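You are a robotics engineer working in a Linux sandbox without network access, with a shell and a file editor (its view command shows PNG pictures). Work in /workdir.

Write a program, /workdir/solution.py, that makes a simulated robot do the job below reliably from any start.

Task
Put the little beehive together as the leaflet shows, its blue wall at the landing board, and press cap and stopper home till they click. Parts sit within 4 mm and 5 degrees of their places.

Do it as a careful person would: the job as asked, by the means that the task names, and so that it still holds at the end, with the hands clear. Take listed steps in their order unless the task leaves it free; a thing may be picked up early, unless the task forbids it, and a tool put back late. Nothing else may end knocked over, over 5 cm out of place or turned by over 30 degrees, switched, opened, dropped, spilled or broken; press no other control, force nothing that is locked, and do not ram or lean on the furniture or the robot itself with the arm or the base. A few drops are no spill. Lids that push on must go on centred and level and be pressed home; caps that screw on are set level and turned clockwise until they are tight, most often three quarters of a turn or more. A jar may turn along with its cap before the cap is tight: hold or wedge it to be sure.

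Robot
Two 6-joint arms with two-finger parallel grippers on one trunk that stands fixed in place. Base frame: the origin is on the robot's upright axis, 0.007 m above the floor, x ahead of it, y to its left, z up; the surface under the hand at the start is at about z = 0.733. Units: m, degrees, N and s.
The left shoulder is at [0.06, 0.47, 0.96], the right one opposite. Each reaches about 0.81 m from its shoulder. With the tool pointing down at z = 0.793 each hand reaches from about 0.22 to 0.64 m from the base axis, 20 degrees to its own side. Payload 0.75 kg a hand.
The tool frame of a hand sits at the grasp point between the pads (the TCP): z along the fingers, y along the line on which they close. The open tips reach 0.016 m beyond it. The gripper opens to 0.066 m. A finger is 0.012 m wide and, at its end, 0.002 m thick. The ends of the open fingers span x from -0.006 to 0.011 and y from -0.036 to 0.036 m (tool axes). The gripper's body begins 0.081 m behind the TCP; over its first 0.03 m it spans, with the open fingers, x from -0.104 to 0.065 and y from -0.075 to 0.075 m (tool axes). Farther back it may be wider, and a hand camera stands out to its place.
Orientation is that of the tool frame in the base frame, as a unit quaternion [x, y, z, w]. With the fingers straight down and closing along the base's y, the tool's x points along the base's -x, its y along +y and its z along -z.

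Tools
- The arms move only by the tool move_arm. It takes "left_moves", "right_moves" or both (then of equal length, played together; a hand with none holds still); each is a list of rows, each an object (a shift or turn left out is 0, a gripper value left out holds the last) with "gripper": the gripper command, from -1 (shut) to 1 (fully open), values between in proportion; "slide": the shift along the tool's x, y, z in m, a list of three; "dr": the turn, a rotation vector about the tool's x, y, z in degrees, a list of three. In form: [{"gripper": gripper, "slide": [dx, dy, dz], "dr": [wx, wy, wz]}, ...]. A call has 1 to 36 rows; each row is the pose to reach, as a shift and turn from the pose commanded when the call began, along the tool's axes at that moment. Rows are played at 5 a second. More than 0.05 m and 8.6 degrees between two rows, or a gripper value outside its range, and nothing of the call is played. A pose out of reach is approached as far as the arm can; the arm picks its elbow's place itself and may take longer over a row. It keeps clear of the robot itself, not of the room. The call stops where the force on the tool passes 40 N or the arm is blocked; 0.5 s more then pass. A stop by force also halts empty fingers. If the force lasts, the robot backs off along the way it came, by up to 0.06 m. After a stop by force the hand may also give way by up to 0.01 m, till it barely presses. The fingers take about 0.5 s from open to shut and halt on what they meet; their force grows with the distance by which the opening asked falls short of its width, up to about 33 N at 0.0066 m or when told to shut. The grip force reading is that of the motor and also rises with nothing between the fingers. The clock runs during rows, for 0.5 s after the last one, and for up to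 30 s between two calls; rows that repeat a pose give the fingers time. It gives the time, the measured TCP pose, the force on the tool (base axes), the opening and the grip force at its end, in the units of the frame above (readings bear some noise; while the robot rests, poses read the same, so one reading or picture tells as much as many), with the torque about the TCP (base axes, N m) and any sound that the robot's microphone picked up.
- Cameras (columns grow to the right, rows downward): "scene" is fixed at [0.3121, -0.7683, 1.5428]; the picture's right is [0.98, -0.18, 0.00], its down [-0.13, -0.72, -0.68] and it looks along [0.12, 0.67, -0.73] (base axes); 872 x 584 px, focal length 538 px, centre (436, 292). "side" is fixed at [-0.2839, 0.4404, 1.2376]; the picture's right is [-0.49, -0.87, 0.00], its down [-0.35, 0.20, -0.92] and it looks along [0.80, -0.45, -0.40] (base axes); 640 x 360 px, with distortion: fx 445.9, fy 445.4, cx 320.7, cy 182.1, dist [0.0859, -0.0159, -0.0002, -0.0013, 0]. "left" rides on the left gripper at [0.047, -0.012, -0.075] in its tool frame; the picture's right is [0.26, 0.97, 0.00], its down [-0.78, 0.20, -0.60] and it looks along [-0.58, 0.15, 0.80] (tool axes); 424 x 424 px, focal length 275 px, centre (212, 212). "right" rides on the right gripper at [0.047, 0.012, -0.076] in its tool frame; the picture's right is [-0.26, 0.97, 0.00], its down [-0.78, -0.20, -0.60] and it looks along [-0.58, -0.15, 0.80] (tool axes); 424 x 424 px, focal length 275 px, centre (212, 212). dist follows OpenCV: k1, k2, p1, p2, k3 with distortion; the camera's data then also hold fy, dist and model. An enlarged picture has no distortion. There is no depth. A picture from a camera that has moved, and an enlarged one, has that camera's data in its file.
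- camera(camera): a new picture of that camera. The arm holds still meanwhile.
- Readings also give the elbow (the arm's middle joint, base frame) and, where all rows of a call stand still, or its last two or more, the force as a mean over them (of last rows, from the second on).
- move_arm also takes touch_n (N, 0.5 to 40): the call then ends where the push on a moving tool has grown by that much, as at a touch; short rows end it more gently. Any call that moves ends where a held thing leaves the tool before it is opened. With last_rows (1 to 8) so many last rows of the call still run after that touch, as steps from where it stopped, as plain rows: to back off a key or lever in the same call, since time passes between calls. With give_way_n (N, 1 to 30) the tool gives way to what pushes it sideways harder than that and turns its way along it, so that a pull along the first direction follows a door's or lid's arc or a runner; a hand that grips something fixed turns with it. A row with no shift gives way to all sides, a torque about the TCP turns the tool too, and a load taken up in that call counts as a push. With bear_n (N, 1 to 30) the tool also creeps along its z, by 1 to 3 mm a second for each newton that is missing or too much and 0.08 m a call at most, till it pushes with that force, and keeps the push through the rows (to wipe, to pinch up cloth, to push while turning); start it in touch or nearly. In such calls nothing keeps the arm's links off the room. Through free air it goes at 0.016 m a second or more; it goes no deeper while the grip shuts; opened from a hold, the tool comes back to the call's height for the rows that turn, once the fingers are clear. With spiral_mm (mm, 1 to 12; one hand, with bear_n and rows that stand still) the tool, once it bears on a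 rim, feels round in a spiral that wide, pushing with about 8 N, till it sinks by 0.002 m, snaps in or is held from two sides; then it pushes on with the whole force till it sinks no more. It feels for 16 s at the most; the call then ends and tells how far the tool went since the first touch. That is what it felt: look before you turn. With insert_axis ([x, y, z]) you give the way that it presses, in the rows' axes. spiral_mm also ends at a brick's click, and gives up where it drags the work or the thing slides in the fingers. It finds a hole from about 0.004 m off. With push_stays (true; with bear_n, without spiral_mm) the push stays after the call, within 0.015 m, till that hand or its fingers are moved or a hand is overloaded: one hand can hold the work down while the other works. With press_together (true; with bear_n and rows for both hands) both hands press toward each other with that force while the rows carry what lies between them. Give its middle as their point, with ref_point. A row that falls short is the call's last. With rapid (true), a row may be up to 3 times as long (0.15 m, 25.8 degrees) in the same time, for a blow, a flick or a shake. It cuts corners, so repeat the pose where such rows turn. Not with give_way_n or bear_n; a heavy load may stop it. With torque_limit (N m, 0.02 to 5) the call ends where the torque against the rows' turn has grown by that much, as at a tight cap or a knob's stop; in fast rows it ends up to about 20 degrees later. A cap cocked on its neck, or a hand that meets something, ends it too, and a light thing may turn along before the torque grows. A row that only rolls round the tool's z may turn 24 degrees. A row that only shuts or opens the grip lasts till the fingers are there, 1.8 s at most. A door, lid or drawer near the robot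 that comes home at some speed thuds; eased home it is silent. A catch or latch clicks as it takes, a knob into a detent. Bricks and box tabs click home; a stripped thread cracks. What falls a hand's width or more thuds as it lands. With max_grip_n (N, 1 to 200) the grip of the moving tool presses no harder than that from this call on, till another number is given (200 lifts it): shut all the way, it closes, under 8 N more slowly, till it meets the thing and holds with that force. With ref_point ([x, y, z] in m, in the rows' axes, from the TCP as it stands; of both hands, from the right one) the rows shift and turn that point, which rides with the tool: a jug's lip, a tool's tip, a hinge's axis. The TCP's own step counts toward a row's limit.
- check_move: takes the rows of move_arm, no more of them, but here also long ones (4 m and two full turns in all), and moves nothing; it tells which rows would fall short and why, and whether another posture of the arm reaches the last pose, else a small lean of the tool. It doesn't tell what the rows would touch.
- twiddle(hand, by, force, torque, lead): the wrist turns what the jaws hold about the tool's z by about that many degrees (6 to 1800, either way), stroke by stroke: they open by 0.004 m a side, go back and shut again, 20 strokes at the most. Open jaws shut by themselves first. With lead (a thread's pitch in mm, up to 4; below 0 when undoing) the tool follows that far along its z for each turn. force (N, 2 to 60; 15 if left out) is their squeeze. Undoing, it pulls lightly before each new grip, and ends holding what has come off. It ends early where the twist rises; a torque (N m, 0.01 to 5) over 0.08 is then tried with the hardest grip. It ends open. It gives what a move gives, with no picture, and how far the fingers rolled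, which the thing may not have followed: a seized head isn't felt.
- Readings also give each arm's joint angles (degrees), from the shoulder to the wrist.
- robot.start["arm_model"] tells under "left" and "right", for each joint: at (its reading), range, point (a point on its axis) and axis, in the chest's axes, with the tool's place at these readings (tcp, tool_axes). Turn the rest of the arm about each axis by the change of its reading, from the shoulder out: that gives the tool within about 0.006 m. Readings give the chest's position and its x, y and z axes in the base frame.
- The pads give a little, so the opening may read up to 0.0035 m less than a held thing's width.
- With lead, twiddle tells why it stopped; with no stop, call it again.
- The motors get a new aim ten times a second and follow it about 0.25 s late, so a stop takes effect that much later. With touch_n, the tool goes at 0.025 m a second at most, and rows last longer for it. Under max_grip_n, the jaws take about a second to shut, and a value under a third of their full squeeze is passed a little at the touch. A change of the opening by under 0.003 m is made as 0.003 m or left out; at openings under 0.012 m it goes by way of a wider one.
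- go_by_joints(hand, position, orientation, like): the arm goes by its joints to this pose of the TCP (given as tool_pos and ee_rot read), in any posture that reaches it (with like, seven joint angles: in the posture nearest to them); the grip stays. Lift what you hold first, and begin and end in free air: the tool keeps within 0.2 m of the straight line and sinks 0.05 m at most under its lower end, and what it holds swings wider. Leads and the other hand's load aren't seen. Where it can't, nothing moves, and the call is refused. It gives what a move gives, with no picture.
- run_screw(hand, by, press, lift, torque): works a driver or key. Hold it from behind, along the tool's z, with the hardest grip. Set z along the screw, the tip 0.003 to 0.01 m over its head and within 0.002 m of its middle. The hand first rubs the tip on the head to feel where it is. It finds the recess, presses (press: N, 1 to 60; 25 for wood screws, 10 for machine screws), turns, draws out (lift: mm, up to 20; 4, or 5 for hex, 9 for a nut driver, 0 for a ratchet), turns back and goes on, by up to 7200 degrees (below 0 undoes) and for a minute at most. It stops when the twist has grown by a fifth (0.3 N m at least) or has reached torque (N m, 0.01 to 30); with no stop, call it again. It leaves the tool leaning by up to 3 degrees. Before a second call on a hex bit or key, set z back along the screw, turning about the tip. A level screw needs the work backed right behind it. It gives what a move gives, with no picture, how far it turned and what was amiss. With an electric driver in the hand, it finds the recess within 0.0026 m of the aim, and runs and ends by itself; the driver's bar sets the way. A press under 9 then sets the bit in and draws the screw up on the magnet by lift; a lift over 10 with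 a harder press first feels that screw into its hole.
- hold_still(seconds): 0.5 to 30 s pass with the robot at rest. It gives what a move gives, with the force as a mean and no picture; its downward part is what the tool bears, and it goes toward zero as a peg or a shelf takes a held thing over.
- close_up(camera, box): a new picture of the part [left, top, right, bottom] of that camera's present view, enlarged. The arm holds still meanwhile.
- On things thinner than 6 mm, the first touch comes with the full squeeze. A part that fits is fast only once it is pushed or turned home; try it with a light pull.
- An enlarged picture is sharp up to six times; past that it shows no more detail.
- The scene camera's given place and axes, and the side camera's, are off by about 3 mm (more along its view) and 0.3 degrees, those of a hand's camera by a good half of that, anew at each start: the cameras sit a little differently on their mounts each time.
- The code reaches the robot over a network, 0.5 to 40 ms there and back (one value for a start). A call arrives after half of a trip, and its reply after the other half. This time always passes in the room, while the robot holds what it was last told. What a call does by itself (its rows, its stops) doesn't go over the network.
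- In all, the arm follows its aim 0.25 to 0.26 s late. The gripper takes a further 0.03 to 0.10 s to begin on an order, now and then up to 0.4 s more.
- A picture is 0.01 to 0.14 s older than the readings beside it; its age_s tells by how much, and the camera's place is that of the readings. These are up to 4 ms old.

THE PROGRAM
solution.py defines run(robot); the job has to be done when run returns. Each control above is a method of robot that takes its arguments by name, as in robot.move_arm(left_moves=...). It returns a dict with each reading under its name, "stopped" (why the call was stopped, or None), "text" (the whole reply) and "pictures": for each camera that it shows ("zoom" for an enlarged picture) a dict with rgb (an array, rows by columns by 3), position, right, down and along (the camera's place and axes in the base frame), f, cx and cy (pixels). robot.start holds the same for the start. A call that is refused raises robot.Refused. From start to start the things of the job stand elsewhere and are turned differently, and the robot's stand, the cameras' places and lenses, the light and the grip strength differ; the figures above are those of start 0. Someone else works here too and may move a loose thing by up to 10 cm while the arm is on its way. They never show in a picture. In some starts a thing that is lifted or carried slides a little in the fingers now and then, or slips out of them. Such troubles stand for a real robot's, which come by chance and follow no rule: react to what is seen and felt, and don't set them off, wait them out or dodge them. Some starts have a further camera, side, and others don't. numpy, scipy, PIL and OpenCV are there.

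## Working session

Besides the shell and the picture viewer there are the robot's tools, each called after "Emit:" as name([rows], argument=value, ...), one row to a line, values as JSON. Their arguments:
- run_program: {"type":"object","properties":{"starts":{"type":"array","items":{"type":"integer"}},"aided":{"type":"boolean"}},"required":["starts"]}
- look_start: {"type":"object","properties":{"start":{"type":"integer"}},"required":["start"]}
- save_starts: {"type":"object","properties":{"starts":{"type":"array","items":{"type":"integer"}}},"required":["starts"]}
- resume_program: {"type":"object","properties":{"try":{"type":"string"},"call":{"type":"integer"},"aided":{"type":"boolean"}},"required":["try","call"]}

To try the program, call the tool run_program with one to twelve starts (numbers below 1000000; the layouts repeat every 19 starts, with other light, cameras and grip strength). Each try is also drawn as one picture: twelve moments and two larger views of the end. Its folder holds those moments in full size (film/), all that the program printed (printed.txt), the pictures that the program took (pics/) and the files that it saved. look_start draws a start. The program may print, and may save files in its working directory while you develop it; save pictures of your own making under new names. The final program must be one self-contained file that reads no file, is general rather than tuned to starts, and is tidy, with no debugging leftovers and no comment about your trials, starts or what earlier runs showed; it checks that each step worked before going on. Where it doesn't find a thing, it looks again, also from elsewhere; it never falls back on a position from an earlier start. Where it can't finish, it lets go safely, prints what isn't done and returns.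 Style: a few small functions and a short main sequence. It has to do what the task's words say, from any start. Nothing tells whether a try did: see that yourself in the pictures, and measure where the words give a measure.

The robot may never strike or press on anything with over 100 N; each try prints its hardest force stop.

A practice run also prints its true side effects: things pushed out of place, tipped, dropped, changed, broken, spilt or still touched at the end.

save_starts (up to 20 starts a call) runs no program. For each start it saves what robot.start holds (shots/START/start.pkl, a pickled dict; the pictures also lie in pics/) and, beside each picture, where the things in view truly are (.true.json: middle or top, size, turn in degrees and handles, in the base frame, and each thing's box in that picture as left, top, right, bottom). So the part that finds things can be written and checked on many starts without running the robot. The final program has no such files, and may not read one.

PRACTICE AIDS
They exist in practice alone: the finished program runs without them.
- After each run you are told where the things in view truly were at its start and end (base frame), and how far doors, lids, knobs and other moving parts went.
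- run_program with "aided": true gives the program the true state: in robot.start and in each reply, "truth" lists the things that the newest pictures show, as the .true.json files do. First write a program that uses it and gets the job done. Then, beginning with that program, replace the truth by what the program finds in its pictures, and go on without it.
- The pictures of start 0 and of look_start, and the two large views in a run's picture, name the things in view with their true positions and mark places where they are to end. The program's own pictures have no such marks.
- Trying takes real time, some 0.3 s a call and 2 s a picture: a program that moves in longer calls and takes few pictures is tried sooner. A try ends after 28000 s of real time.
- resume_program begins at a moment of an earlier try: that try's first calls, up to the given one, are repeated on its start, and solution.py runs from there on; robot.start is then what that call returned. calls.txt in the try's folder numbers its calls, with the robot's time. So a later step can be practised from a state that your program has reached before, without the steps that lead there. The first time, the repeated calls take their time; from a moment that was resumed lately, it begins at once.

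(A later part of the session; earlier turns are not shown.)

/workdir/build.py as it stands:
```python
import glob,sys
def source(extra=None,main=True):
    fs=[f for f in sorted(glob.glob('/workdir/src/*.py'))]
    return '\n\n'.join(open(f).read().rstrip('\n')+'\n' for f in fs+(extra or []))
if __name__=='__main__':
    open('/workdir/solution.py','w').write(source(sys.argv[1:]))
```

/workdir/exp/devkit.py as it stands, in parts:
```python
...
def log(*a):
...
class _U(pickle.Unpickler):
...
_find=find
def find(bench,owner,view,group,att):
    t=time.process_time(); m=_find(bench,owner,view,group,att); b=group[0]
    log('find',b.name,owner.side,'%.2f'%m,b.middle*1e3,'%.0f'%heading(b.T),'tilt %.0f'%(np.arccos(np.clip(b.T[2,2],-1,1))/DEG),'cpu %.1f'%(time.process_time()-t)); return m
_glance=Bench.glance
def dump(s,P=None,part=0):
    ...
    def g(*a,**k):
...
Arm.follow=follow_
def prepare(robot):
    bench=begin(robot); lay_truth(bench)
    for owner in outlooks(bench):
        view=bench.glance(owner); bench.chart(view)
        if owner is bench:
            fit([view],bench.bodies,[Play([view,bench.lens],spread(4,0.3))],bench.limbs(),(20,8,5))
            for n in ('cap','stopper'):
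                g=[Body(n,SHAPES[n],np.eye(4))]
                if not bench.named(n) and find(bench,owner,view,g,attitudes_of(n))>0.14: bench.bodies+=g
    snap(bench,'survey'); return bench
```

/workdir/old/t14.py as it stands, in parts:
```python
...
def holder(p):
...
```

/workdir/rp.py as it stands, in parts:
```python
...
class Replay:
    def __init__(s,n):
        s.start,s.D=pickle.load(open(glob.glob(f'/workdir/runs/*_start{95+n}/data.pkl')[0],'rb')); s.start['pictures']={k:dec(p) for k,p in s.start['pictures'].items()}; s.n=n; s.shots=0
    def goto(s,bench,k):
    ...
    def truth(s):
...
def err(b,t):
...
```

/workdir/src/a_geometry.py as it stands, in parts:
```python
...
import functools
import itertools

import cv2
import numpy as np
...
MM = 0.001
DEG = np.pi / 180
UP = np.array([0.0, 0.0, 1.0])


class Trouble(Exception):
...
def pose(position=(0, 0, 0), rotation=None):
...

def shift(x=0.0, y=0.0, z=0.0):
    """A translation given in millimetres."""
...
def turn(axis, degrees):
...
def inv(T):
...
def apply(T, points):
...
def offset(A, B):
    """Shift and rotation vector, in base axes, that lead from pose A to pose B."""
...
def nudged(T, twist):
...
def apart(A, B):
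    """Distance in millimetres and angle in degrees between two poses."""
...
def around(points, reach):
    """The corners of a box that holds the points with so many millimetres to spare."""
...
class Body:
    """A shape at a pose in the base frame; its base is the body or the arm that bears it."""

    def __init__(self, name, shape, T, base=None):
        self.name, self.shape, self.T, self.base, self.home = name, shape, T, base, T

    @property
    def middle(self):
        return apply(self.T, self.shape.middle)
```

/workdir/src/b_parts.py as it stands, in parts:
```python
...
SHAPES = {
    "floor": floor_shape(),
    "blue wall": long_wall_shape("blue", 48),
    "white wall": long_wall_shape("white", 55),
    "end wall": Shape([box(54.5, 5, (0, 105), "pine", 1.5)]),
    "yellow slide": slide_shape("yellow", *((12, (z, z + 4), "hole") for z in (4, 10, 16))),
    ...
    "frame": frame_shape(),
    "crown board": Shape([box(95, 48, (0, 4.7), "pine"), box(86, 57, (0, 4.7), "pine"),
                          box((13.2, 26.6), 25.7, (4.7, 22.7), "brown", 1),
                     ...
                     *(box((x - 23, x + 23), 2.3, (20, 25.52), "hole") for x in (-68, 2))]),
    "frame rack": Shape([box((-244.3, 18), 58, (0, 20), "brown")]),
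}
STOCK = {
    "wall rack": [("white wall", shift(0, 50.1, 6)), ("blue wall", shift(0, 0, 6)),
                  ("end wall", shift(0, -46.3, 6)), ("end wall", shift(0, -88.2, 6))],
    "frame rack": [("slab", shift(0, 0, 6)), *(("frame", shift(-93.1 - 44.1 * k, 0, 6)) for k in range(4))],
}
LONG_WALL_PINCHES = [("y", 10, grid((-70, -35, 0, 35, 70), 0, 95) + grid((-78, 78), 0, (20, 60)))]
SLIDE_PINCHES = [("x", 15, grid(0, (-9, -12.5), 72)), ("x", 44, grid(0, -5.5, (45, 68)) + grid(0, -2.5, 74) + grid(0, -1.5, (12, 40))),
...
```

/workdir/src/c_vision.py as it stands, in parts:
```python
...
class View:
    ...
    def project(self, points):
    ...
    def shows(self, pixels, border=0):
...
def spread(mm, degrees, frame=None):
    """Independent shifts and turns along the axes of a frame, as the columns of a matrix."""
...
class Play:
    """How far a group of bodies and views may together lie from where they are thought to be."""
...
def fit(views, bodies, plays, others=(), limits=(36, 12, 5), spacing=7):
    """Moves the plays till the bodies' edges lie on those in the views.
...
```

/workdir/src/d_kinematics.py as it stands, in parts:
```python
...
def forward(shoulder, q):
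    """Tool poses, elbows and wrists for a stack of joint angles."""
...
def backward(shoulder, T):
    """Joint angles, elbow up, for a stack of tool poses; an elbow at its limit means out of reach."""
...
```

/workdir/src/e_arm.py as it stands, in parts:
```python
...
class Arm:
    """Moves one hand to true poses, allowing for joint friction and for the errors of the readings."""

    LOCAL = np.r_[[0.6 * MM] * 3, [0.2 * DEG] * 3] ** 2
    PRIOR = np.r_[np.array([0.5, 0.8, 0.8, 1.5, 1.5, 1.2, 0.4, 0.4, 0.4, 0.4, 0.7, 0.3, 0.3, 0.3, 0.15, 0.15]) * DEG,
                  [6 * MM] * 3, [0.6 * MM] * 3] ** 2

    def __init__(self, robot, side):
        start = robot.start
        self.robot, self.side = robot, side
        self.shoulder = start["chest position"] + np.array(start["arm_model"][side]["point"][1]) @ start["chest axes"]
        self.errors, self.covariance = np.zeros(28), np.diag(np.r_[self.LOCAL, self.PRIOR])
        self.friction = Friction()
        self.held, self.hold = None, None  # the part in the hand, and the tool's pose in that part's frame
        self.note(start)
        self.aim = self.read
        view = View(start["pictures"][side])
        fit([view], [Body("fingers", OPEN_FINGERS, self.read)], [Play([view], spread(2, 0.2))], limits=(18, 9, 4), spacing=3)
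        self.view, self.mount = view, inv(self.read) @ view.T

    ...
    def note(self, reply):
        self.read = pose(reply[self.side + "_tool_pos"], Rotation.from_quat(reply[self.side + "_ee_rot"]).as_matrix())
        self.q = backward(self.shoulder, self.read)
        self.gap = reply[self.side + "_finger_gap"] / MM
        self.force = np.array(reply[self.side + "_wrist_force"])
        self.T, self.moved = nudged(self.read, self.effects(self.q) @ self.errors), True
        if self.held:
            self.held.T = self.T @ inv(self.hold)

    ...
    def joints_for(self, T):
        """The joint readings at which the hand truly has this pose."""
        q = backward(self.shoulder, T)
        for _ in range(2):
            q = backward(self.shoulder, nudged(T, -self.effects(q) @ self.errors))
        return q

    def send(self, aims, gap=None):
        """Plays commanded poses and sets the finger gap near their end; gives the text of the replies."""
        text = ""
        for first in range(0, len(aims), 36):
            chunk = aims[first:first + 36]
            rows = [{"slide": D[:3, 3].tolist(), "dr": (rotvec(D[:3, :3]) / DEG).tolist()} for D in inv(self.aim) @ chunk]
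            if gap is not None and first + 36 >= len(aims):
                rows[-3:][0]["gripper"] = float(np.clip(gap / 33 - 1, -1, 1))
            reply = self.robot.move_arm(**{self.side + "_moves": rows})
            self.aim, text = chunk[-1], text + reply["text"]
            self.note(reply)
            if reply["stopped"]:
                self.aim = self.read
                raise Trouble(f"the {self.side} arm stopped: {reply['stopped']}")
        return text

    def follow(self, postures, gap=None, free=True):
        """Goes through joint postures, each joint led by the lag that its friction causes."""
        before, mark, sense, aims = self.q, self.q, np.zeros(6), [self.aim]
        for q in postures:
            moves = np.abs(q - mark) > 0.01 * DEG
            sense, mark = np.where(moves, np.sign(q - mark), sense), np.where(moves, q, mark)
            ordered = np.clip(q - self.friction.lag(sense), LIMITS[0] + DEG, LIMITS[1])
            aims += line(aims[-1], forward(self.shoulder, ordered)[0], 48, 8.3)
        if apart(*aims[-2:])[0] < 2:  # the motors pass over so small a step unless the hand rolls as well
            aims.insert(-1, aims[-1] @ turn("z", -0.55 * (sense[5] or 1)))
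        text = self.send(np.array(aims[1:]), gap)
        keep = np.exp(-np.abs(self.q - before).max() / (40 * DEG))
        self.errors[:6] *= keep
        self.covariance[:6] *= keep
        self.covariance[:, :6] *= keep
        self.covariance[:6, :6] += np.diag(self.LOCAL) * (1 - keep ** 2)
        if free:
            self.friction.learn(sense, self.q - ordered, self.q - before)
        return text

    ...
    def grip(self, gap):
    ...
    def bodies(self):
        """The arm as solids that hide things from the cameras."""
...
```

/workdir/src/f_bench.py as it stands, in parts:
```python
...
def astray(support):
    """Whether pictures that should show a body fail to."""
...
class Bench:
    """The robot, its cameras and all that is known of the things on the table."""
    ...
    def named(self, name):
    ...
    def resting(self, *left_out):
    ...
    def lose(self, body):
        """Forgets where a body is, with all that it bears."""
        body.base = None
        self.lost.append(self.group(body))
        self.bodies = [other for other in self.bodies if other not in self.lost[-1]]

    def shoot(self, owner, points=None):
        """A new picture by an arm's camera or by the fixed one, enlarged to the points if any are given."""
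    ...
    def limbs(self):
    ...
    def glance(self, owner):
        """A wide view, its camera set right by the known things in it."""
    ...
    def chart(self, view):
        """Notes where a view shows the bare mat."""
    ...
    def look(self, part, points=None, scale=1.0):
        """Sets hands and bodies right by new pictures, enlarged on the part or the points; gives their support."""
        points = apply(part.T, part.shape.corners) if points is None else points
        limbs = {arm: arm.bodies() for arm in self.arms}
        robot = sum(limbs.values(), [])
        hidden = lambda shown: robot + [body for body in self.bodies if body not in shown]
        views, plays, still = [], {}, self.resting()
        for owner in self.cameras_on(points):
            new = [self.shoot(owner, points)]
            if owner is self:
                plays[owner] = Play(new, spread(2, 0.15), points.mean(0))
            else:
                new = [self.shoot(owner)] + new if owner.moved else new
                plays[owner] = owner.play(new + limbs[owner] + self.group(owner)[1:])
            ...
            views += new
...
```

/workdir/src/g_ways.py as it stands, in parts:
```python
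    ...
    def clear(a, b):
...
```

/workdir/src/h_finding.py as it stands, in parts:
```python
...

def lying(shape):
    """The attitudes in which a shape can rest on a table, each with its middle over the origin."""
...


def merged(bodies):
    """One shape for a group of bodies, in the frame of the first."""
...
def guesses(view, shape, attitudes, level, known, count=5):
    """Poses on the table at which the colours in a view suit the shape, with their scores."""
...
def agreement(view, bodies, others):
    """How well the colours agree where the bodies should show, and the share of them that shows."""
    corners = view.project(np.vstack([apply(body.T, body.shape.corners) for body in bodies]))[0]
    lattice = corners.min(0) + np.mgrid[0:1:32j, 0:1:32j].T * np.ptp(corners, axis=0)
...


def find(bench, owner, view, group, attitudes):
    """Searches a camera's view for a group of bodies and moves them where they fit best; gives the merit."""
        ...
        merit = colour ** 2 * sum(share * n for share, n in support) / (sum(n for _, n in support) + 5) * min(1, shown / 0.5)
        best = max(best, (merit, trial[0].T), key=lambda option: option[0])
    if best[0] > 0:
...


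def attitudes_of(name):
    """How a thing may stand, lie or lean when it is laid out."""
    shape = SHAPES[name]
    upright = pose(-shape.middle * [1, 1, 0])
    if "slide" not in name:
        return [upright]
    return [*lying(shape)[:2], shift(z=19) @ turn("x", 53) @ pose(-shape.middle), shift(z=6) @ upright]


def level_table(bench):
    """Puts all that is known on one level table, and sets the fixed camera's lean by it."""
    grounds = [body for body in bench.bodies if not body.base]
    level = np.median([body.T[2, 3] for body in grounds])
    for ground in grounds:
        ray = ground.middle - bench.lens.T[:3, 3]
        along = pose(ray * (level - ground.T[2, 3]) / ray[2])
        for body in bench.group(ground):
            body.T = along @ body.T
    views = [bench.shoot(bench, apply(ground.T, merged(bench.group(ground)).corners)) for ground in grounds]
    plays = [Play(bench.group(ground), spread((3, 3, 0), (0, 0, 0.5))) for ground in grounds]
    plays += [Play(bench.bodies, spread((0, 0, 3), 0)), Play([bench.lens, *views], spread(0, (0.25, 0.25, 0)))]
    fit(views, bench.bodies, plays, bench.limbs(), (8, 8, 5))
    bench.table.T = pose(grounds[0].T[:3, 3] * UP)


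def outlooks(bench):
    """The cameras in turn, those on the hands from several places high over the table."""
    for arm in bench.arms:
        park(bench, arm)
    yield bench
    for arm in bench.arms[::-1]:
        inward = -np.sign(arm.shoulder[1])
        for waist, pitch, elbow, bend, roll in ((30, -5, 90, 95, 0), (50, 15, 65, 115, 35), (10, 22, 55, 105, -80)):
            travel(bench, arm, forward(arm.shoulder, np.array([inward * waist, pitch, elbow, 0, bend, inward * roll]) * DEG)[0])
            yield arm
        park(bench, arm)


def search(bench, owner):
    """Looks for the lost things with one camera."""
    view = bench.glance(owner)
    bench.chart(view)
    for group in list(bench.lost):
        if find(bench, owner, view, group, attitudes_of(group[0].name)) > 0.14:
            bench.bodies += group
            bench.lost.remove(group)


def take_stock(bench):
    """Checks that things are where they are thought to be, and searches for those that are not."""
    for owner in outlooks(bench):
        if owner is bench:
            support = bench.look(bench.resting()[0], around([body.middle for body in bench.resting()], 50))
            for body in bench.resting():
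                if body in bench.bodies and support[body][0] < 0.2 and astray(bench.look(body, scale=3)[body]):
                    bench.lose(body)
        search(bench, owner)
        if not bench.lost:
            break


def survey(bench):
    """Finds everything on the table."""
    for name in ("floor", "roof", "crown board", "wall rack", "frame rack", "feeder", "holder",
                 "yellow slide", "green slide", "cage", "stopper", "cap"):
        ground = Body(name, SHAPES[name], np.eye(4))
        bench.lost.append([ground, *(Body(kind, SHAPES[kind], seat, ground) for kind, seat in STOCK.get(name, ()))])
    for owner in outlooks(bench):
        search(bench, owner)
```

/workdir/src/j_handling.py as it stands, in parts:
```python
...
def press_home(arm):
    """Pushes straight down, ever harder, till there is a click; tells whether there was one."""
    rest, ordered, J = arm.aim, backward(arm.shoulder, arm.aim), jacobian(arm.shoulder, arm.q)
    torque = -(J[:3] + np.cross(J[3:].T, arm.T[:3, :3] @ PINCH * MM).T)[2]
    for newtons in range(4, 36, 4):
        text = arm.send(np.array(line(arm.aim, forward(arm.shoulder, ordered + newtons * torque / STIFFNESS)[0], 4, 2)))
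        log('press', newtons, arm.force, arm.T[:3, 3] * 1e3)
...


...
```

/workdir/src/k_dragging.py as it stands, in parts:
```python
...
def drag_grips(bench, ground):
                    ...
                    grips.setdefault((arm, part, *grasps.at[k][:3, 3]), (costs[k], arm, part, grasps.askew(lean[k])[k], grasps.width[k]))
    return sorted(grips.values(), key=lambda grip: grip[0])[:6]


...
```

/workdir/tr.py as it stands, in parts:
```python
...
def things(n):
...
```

```bash
cd /workdir
python3 - <<'E'
s=open('src/h_finding.py').read()
a=s.index('def find(bench'); b=s.index('def level_table')
s=s[:a]+'''def attitudes_of(name):
    """How a thing may stand, lie or lean when it is laid out."""
    shape = SHAPES[name]
    upright = pose(-shape.middle * [1, 1, 0])
    if "slide" not in name:
        return [upright]
    return [*lying(shape)[:2], shift(z=19) @ turn("x", 53) @ pose(-shape.middle)]


def stowed(bench, name):
    """The poses that a thing would have in its rack or holder."""
    ground, seats = SLOTS.get(name, (None, ()))
    return [body.T @ seat for body in bench.named(ground) for seat in seats]


def find(bench, owner, view, group):
    """Searches a camera's view for a group of bodies, and moves them if they fit better than they did."""
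    base, known = group[0], bench.bodies + bench.limbs()
    shape, seats = merged(group), [inv(base.T) @ body.T for body in group]
    ranked = sorted(guesses(view, shape, attitudes_of(base.name), bench.table.T[2, 3], known), key=lambda guess: -guess[0])
    trials, zooms = [], []
    for score, T in ranked:
        if score > max(0.42, ranked[0][0] - 0.15) and not any((np.less(apart(T, other), (25, 20))).all() for other in trials):
            trials.append(T)
    for T in trials[:8] + stowed(bench, base.name):
        middle = apply(T, shape.middle)
        if not view.shows(view.project(middle)[0]):
            continue
        zoom = next((z for spot, z in zooms if np.linalg.norm(spot - middle) < 0.4 * shape.radius), None)
        if zoom is None:
            zoom = bench.shoot(owner, middle + 1.3 * shape.radius * np.vstack([np.eye(3), -np.eye(3)]) @ view.T[:3, :3].T)
            zooms.append((middle, zoom))
        trial = [Body(body.name, body.shape, T @ seat) for body, seat in zip(group, seats)]
        tilt = 0 if T[2, 2] > 0.999 and "slide" not in base.name else 4
        play = Play(trial, spread((7, 7, 3), (tilt, tilt, 6)), middle)
        fit([view], trial, [play], known, (12, 9), 3)
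        support = fit([zoom], trial, [play], known, (20, 9, 5)).values()
        colour, shown = agreement(zoom, trial, known)
        merit = colour ** 2 * sum(share * n for share, n in support) / (sum(n for _, n in support) + 5) * min(1, shown / 0.5)
        TRIALS.append((merit, trial[0]))
        if merit > base.merit:
            for body, found in zip(group, trial):
                body.T, body.merit = found.T, merit


'''+s[b:]
a=s.index('def search(bench')
s=s[:a]+'''def search(bench, owner):
    """Looks with one camera for the things that are lost or in doubt."""
    view = bench.glance(owner)
    bench.chart(view)
    for group in bench.lost:
        bench.bodies = [body for body in bench.bodies if body not in group]
        find(bench, owner, view, group)
        bench.bodies += group * int(group[0].merit > LIKELY)
    bench.lost = [group for group in bench.lost if group[0].merit < CERTAIN]


def take_stock(bench):
    """Checks that things are where they are thought to be, and searches for those that are not."""
    for owner in outlooks(bench):
        if owner is bench:
            support = bench.look(bench.resting()[0], around([body.middle for body in bench.resting()], 50))
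            for body in bench.resting():
                if body in bench.bodies and support[body][0] < 0.2 and astray(bench.look(body, scale=3)[body]):
                    bench.lose(body)
        search(bench, owner)
        if not bench.lost:
            break
    bench.lost = [group for group in bench.lost if group[0] not in bench.bodies]


def survey(bench):
    """Finds everything on the table."""
    for name in ("floor", "roof", "crown board", "wall rack", "frame rack", "holder", "feeder",
                 "yellow slide", "green slide", "cage", "stopper", "cap"):
        ground = Body(name, SHAPES[name], np.eye(4))
        bench.lost.append([ground, *(Body(kind, SHAPES[kind], seat, ground) for kind, seat in STOCK.get(name, ()))])
    for owner in outlooks(bench):
        search(bench, owner)
        if owner is bench and bench.bodies:
            level_table(bench)
    bench.lost = [group for group in bench.lost if group[0] not in bench.bodies]
    for body in bench.bodies:
        body.home = body.T
'''
s=s.replace('def lying(shape):','LIKELY, CERTAIN = 0.14, 0.3  # how well edges and colours must agree with a thing\nTRIALS = []\n\n\ndef lying(shape):')
open('src/h_finding.py','w').write(s)
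s=open('src/a_geometry.py').read()
s=s.replace('''        self.name, self.shape, self.T, self.base, self.home = name, shape, T, base, T
''','''        self.name, self.shape, self.T, self.base = name, shape, T, base
        self.home, self.merit = T, 0.0
''')
open('src/a_geometry.py','w').write(s)
s=open('src/b_parts.py').read()
s=s.replace('LONG_WALL_PINCHES =','''SLIDE_SLOTS = ("holder", [shift(x, 0, 6) @ turn("z", yaw) @ shift(y=1.5) for x in (-68, 0, 68) for yaw in (0, 180)])
SLOTS = {"yellow slide": SLIDE_SLOTS, "green slide": SLIDE_SLOTS, "feeder": ("frame rack", [shift(-46, 0, 6)]),
         "cage": ("holder", [shift(x, 0, 6) for x in (-70, 70)])}
LONG_WALL_PINCHES =''',1)
open('src/b_parts.py','w').write(s)
s=open('src/f_bench.py').read()
s=s.replace("        body.base = None\n        self.lost","        body.base, body.merit = None, 0.0\n        self.lost")
open('src/f_bench.py','w').write(s)
s=open('src/e_arm.py').read()
s=s.replace('self.shoulder = start["chest','self.origin = start["chest')
s=s.replace('''    @property
    def lens(self):''','''    @property
    def shoulder(self):
        return self.origin + self.errors[22:25]

    @property
    def lens(self):''')
s=s.replace('self.q = backward(self.shoulder, self.read)','self.q = backward(self.origin, self.read)')
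s=s.replace('q = backward(self.shoulder, nudged(T, -self','q = backward(self.origin, nudged(T, -self')
s=s.replace('forward(self.shoulder, ordered)','forward(self.origin, ordered)').replace('[6 * MM] * 3, [0.6','[8 * MM] * 3, [0.6')
open('src/e_arm.py','w').write(s)
s=open('src/j_handling.py').read()
s=s.replace('backward(arm.shoulder, arm.aim)','backward(arm.origin, arm.aim)').replace('forward(arm.shoulder, ordered','forward(arm.origin, ordered')
open('src/j_handling.py','w').write(s)
E
cat > t7.py <<'E'
"""offline survey"""
from rp import *
for n in map(int,sys.argv[1:]):
    if not glob.glob(f'runs/*_start{95+n}/data.pkl'): continue
    r=Replay(n); bench=Bench(r); TR=r.truth(); t=time.time(); TRIALS.clear()
    survey(bench); o=[]; fl=bench.named('floor')[0]
    d=np.mean([bench.named(k)[0].middle-TR[k].middle for k in('floor','roof','crown board','frame rack')],0)
    for b in TR.values(): b.T=pose(d)@b.T
    for b in bench.bodies:
        if b.base: continue
        e=err(b,TR[b.name]) if b.name not in('cap','stopper','holder') else (0,0)
        sec=max([m for m,x in TRIALS if x.name==b.name and (err(x,b)[0]>25 or err(x,b)[1]>30)]+[0])
        o.append('%s %d/%d'%(b.name[:3],100*b.merit,100*sec)+(' (%.0fmm %.0fd)'%e if e[0]>4 or e[1]>3 else ''))
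    print(n,'%.0fs'%(time.time()-t),r.shots,np.int32(d/MM),*[np.int32((a.shoulder-a.origin-d)/MM) for a in bench.arms],'|'.join(o),[g[0].name for g in bench.lost])
    pickle.dump(([(b.name,b.T,b.base and bench.bodies.index(b.base)) for b in bench.bodies],bench.mat,bench.table.T,bench.lens.T,[a.errors for a in bench.arms]),open(f'v/sv{n}.pkl','wb'))
E
export OMP_NUM_THREADS=1 OPENBLAS_NUM_THREADS=1; (python3 t7.py 0 1 2 3 4 > /tmp/a.txt 2>&1 & python3 t7.py 5 6 7 8 9 > /tmp/b.txt 2>&1; wait); cat /tmp/a.txt /tmp/b.txt; python3 -c "
from tr import things
for n in (17,3):
  print([(t['name'],t['centre'],t['size'],t['tilt']) for t in things(n) if t['name'] in('queen cage','green vent slide','hive floor')])"
```

```text
0 22s 115 [-4  0  1] [-2  3 -4] [ 3 -6  4] flo 32/29|roo 53/10|cro 54/30|fee 40/12 (12mm 1d)|gre 41/24 (4mm 2d)|cag 36/9|cap 31/0|wal 30/1|fra 41/31|hol 45/11|yel 27/16|sto 29/6 []
1 8s 38 [-1 -3 -1] [-4  3  0] [-5 -6  1] flo 40/34|roo 55/18|cro 48/27|wal 38/0|fra 37/27|hol 37/0|fee 47/8 (7mm 0d)|yel 46/35|gre 53/43|cag 44/0|sto 34/0|cap 31/0 []
2 12s 51 [-6 -1 -5] [-3  0 -9] [-4 -1 -5] flo 43/36|roo 32/0|cro 50/30|wal 38/0 (6mm 0d)|hol 38/0|fee 43/12 (6mm 0d)|yel 40/31 (4mm 2d)|gre 36/30 (1mm 3d)|cag 45/0|sto 38/0|cap 37/0|fra 44/26 (4mm 0d) []
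3 25s 114 [ 3 -1 -2] [-6  0  1] [0 0 2] flo 36/31|roo 41/0|cro 39/22|hol 31/8|fee 32/14|yel 30/17|cag 44/0|sto 33/0|wal 31/3|fra 29/10|gre 21/14 (5mm 1d)|cap 26/0 []
4 8s 37 [  4   1 -13] [-6 -1  1] [-8  0  4] flo 41/36|roo 59/0|cro 57/31|wal 36/0|fra 35/13|hol 40/0|fee 48/8 (8mm 0d)|yel 41/36|gre 49/40 (5mm 1d)|cag 41/0|sto 32/0|cap 42/0 []
5 8s 41 [-8 -2 -6] [8 1 4] [-2  1 -2] flo 44/35|roo 47/0|cro 52/29|wal 36/0|fra 33/0|fee 31/1 (5mm 1d)|yel 43/36|gre 42/22|cag 40/0|sto 42/0|cap 40/0|hol 42/10 []
6 11s 48 [0 3 0] [0 2 0] [-7  0  0] flo 39/31|roo 57/0|cro 54/33|wal 42/0|fee 46/14 (10mm 1d)|yel 33/26|gre 43/26|cag 42/0|sto 39/0|cap 42/0|hol 41/9|fra 43/24 []
7 9s 36 [-1 -1 -9] [-3 -9  4] [-7 -2  0] flo 43/37|roo 57/0|cro 50/27|wal 37/0|fra 33/0|hol 36/0|fee 39/5 (7mm 0d)|yel 33/23|gre 34/28 (9mm 20d)|cag 39/9|sto 35/0|cap 30/0 []
8 10s 46 [-2  1 -2] [5 3 4] [-2  9  1] flo 39/34|roo 49/12|cro 53/29|wal 45/0|fra 35/10|hol 38/0|fee 52/6 (12mm 1d)|gre 37/29 (5mm 0d)|cag 45/0|sto 42/0|cap 44/0|yel 43/38 (4mm 6d) []
9 13s 49 [ 4 -2  0] [-5 -1 -1] [ 2 -4  4] roo 34/1|cro 32/17|wal 30/0|fee 32/15|yel 35/31 (4mm 3d)|gre 48/29|cag 36/0|sto 33/0|flo 40/34|hol 41/7|fra 39/18|cap 23/0 []
[('hive floor', [0.569, -0.062, 0.817], [0.23, 0.181, 0.135], 0), ('green vent slide', [0.437, -0.109, 0.753], [0.044, 0.018, 0.08], 77), ('queen cage', [0.364, -0.115, 0.791], [0.026, 0.026, 0.07], 0)]
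[('hive floor', [0.564, -0.085, 0.811], [0.23, 0.181, 0.135], 0), ('green vent slide', [0.331, -0.03, 0.789], [0.044, 0.018, 0.08], 3), ('queen cage', [0.275, -0.206, 0.778], [0.026, 0.026, 0.07], 0)]
```

```bash
cd /workdir && python3 - <<'E'
s=open('src/h_finding.py').read()
a=s.index('def stowed(bench'); b=s.index('def level_table')
s=s[:a]+'''def try_pose(view, zoom, group, T, known):
    """Fits a group of bodies from a guessed pose; gives how well it then agrees with the pictures, and its pose."""
    trial = [Body(body.name, body.shape, T @ inv(group[0].T) @ body.T) for body in group]
    tilt = 0 if T[2, 2] > 0.999 and "slide" not in group[0].name else 4
    play = Play(trial, spread((7, 7, 3), (tilt, tilt, 6)), trial[0].middle)
    fit([view], trial, [play], known, (12, 9), 3)
    support = fit([zoom], trial, [play], known, (20, 9, 5)).values()
    colour, shown = agreement(zoom, trial, known)
    edges = sum(share * n for share, n in support) / (sum(n for _, n in support) + 5)
    return colour ** 2 * edges * min(1, shown / 0.5), trial[0].T


def find(bench, owner, view, group):
    """Searches a view for a group of bodies and moves them if they fit better than they did; tells if that is certain."""
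    body, shape, known, zooms = group[0], merged(group), bench.bodies + bench.limbs(), []
    alike = lambda A, B: np.linalg.norm(apply(A, shape.middle) - apply(B, shape.middle)) < 25 * MM and apart(A, B)[1] < 20

    def tried(T):
        middle = apply(T, shape.middle)
        if not view.shows(view.project(middle)[0]):
            return 0.0, T
        near = [zoom for spot, zoom in zooms if np.linalg.norm(spot - middle) < 0.4 * shape.radius]
        zooms.append((middle, near[0] if near else bench.shoot(owner, around(middle, 0.85 * shape.radius / MM))))
        return try_pose(view, zooms[-1][1], group, T, known)

    ranked, starts = sorted(guesses(view, shape, attitudes_of(body.name), bench.table.T[2, 3], known), key=first)[::-1], []
    for score, T in ranked:
        if len(starts) < 8 and score > max(0.42, ranked[0][0] - 0.15) and not any(alike(T, other) for other in starts):
            starts.append(T)
    found = [(0.0, body.T, None), *((*tried(T), None) for T in starts)]
    if starts:
        found.append((*tried(max(found, key=first)[1] @ turn("z", 180)), None))
    rack, seats = SLOTS.get(body.name, ("", ()))
    for base, seat in itertools.product(bench.named(rack), seats):
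        merit, T = tried(base.T @ seat)
        found.append((1.15 * merit * (apart(T, base.T @ seat)[0] < 8), T, base))
    merit, T, base = max(found, key=first)
    if merit > body.merit:
        move(group, T)
        body.merit, body.base = merit, base
    rivals = [rival for rival, other, _ in found if not alike(T, other) and body.name == "floor"]
    return merit >= max(CERTAIN, body.merit, *np.divide(rivals, 0.88))


'''+s[b:]
s=s.replace('''    level = np.median([body.T[2, 3] for body in grounds])
    for ground in grounds:
        ray = ground.middle - bench.lens.T[:3, 3]
        along = pose(ray * (level - ground.T[2, 3]) / ray[2])
        for body in bench.group(ground):
            body.T = along @ body.T
''','''    level = np.median([body.corners[:, 2].min() for body in grounds])
    for ground in grounds:
        ray = ground.middle - bench.lens.T[:3, 3]
        move(bench.group(ground), pose(ray * (level - ground.corners[:, 2].min()) / ray[2]) @ ground.T)
''')
s=s.replace("bench.table.T = pose(grounds[0].T[:3, 3] * UP)","bench.table.T = pose(grounds[0].corners.min(0) * UP)")
s=s.replace('''    for group in bench.lost:
        bench.bodies = [body for body in bench.bodies if body not in group]
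        find(bench, owner, view, group)
        bench.bodies += group * int(group[0].merit > LIKELY)
    bench.lost = [group for group in bench.lost if group[0].merit < CERTAIN]
''','''    for group in list(bench.lost):
        bench.bodies = [body for body in bench.bodies if body not in group]
        if find(bench, owner, view, group):
            bench.lost.remove(group)
        if group[0].merit > LIKELY:
            bench.bodies += group
''').replace('TRIALS = []\n','')
open('src/h_finding.py','w').write(s)
s=open('src/a_geometry.py').read()
s=s.replace('''        return apply(self.T, self.shape.middle)
''','''        return apply(self.T, self.shape.middle)

    @property
    def corners(self):
        return apply(self.T, self.shape.corners)


def move(group, T):
    """Gives the first body this pose, and takes the others along."""
    M = T @ inv(group[0].T)
    for body in group:
        body.T = M @ body.T
''').replace('import itertools\n','import itertools\nimport operator\n').replace('UP = np.array([0.0, 0.0, 1.0])\n','UP = np.array([0.0, 0.0, 1.0])\nfirst = operator.itemgetter(0)\n')
open('src/a_geometry.py','w').write(s)
import glob
for f in glob.glob('src/*.py'):
    s=open(f).read(); s=s.replace('key=lambda option: option[0]','key=first').replace('key=lambda grip: grip[0]','key=first').replace('apply(part.T, part.shape.corners)','part.corners').replace('apply(body.T, body.shape.corners)','body.corners')
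    s=s.replace('for first in range(0, len(aims), 36):\n            chunk = aims[first:first + 36]','for done in range(0, len(aims), 36):\n            chunk = aims[done:done + 36]').replace('first + 36 >= len(aims)','done + 36 >= len(aims)')
    open(f,'w').write(s)
s=open('t7.py').read().replace('; TRIALS.clear()','').replace("        sec=max([m for m,x in TRIALS if x.name==b.name and (err(x,b)[0]>25 or err(x,b)[1]>30)]+[0])\n","").replace("'%s %d/%d'%(b.name[:3],100*b.merit,100*sec)","'%s %d'%(b.name[:3]+'*'*bool(b.base),100*b.merit)").replace("if b.base: continue","if not b.merit: continue")
open('t7.py','w').write(s)
s=open('exp/devkit.py').read()
s=s.replace("def find(bench,owner,view,group,att):\n    t=time.process_time(); m=_find(bench,owner,view,group,att); b=group[0]\n    log('find',b.name,owner.side,'%.2f'%m,","def find(bench,owner,view,group):\n    t=time.process_time(); m=_find(bench,owner,view,group); b=group[0]\n    log('find',b.name,owner.side,m,'%.2f'%b.merit,")
s=s[:s.index('def prepare')]
open('exp/devkit.py','w').write(s)
E
python3 build.py exp/devkit.py exp/col2.py && python3 mock.py 14 2>&1 | tail -1
```

```text
FileNotFoundError: [Errno 2] No such file or directory: 'log.txt'
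```

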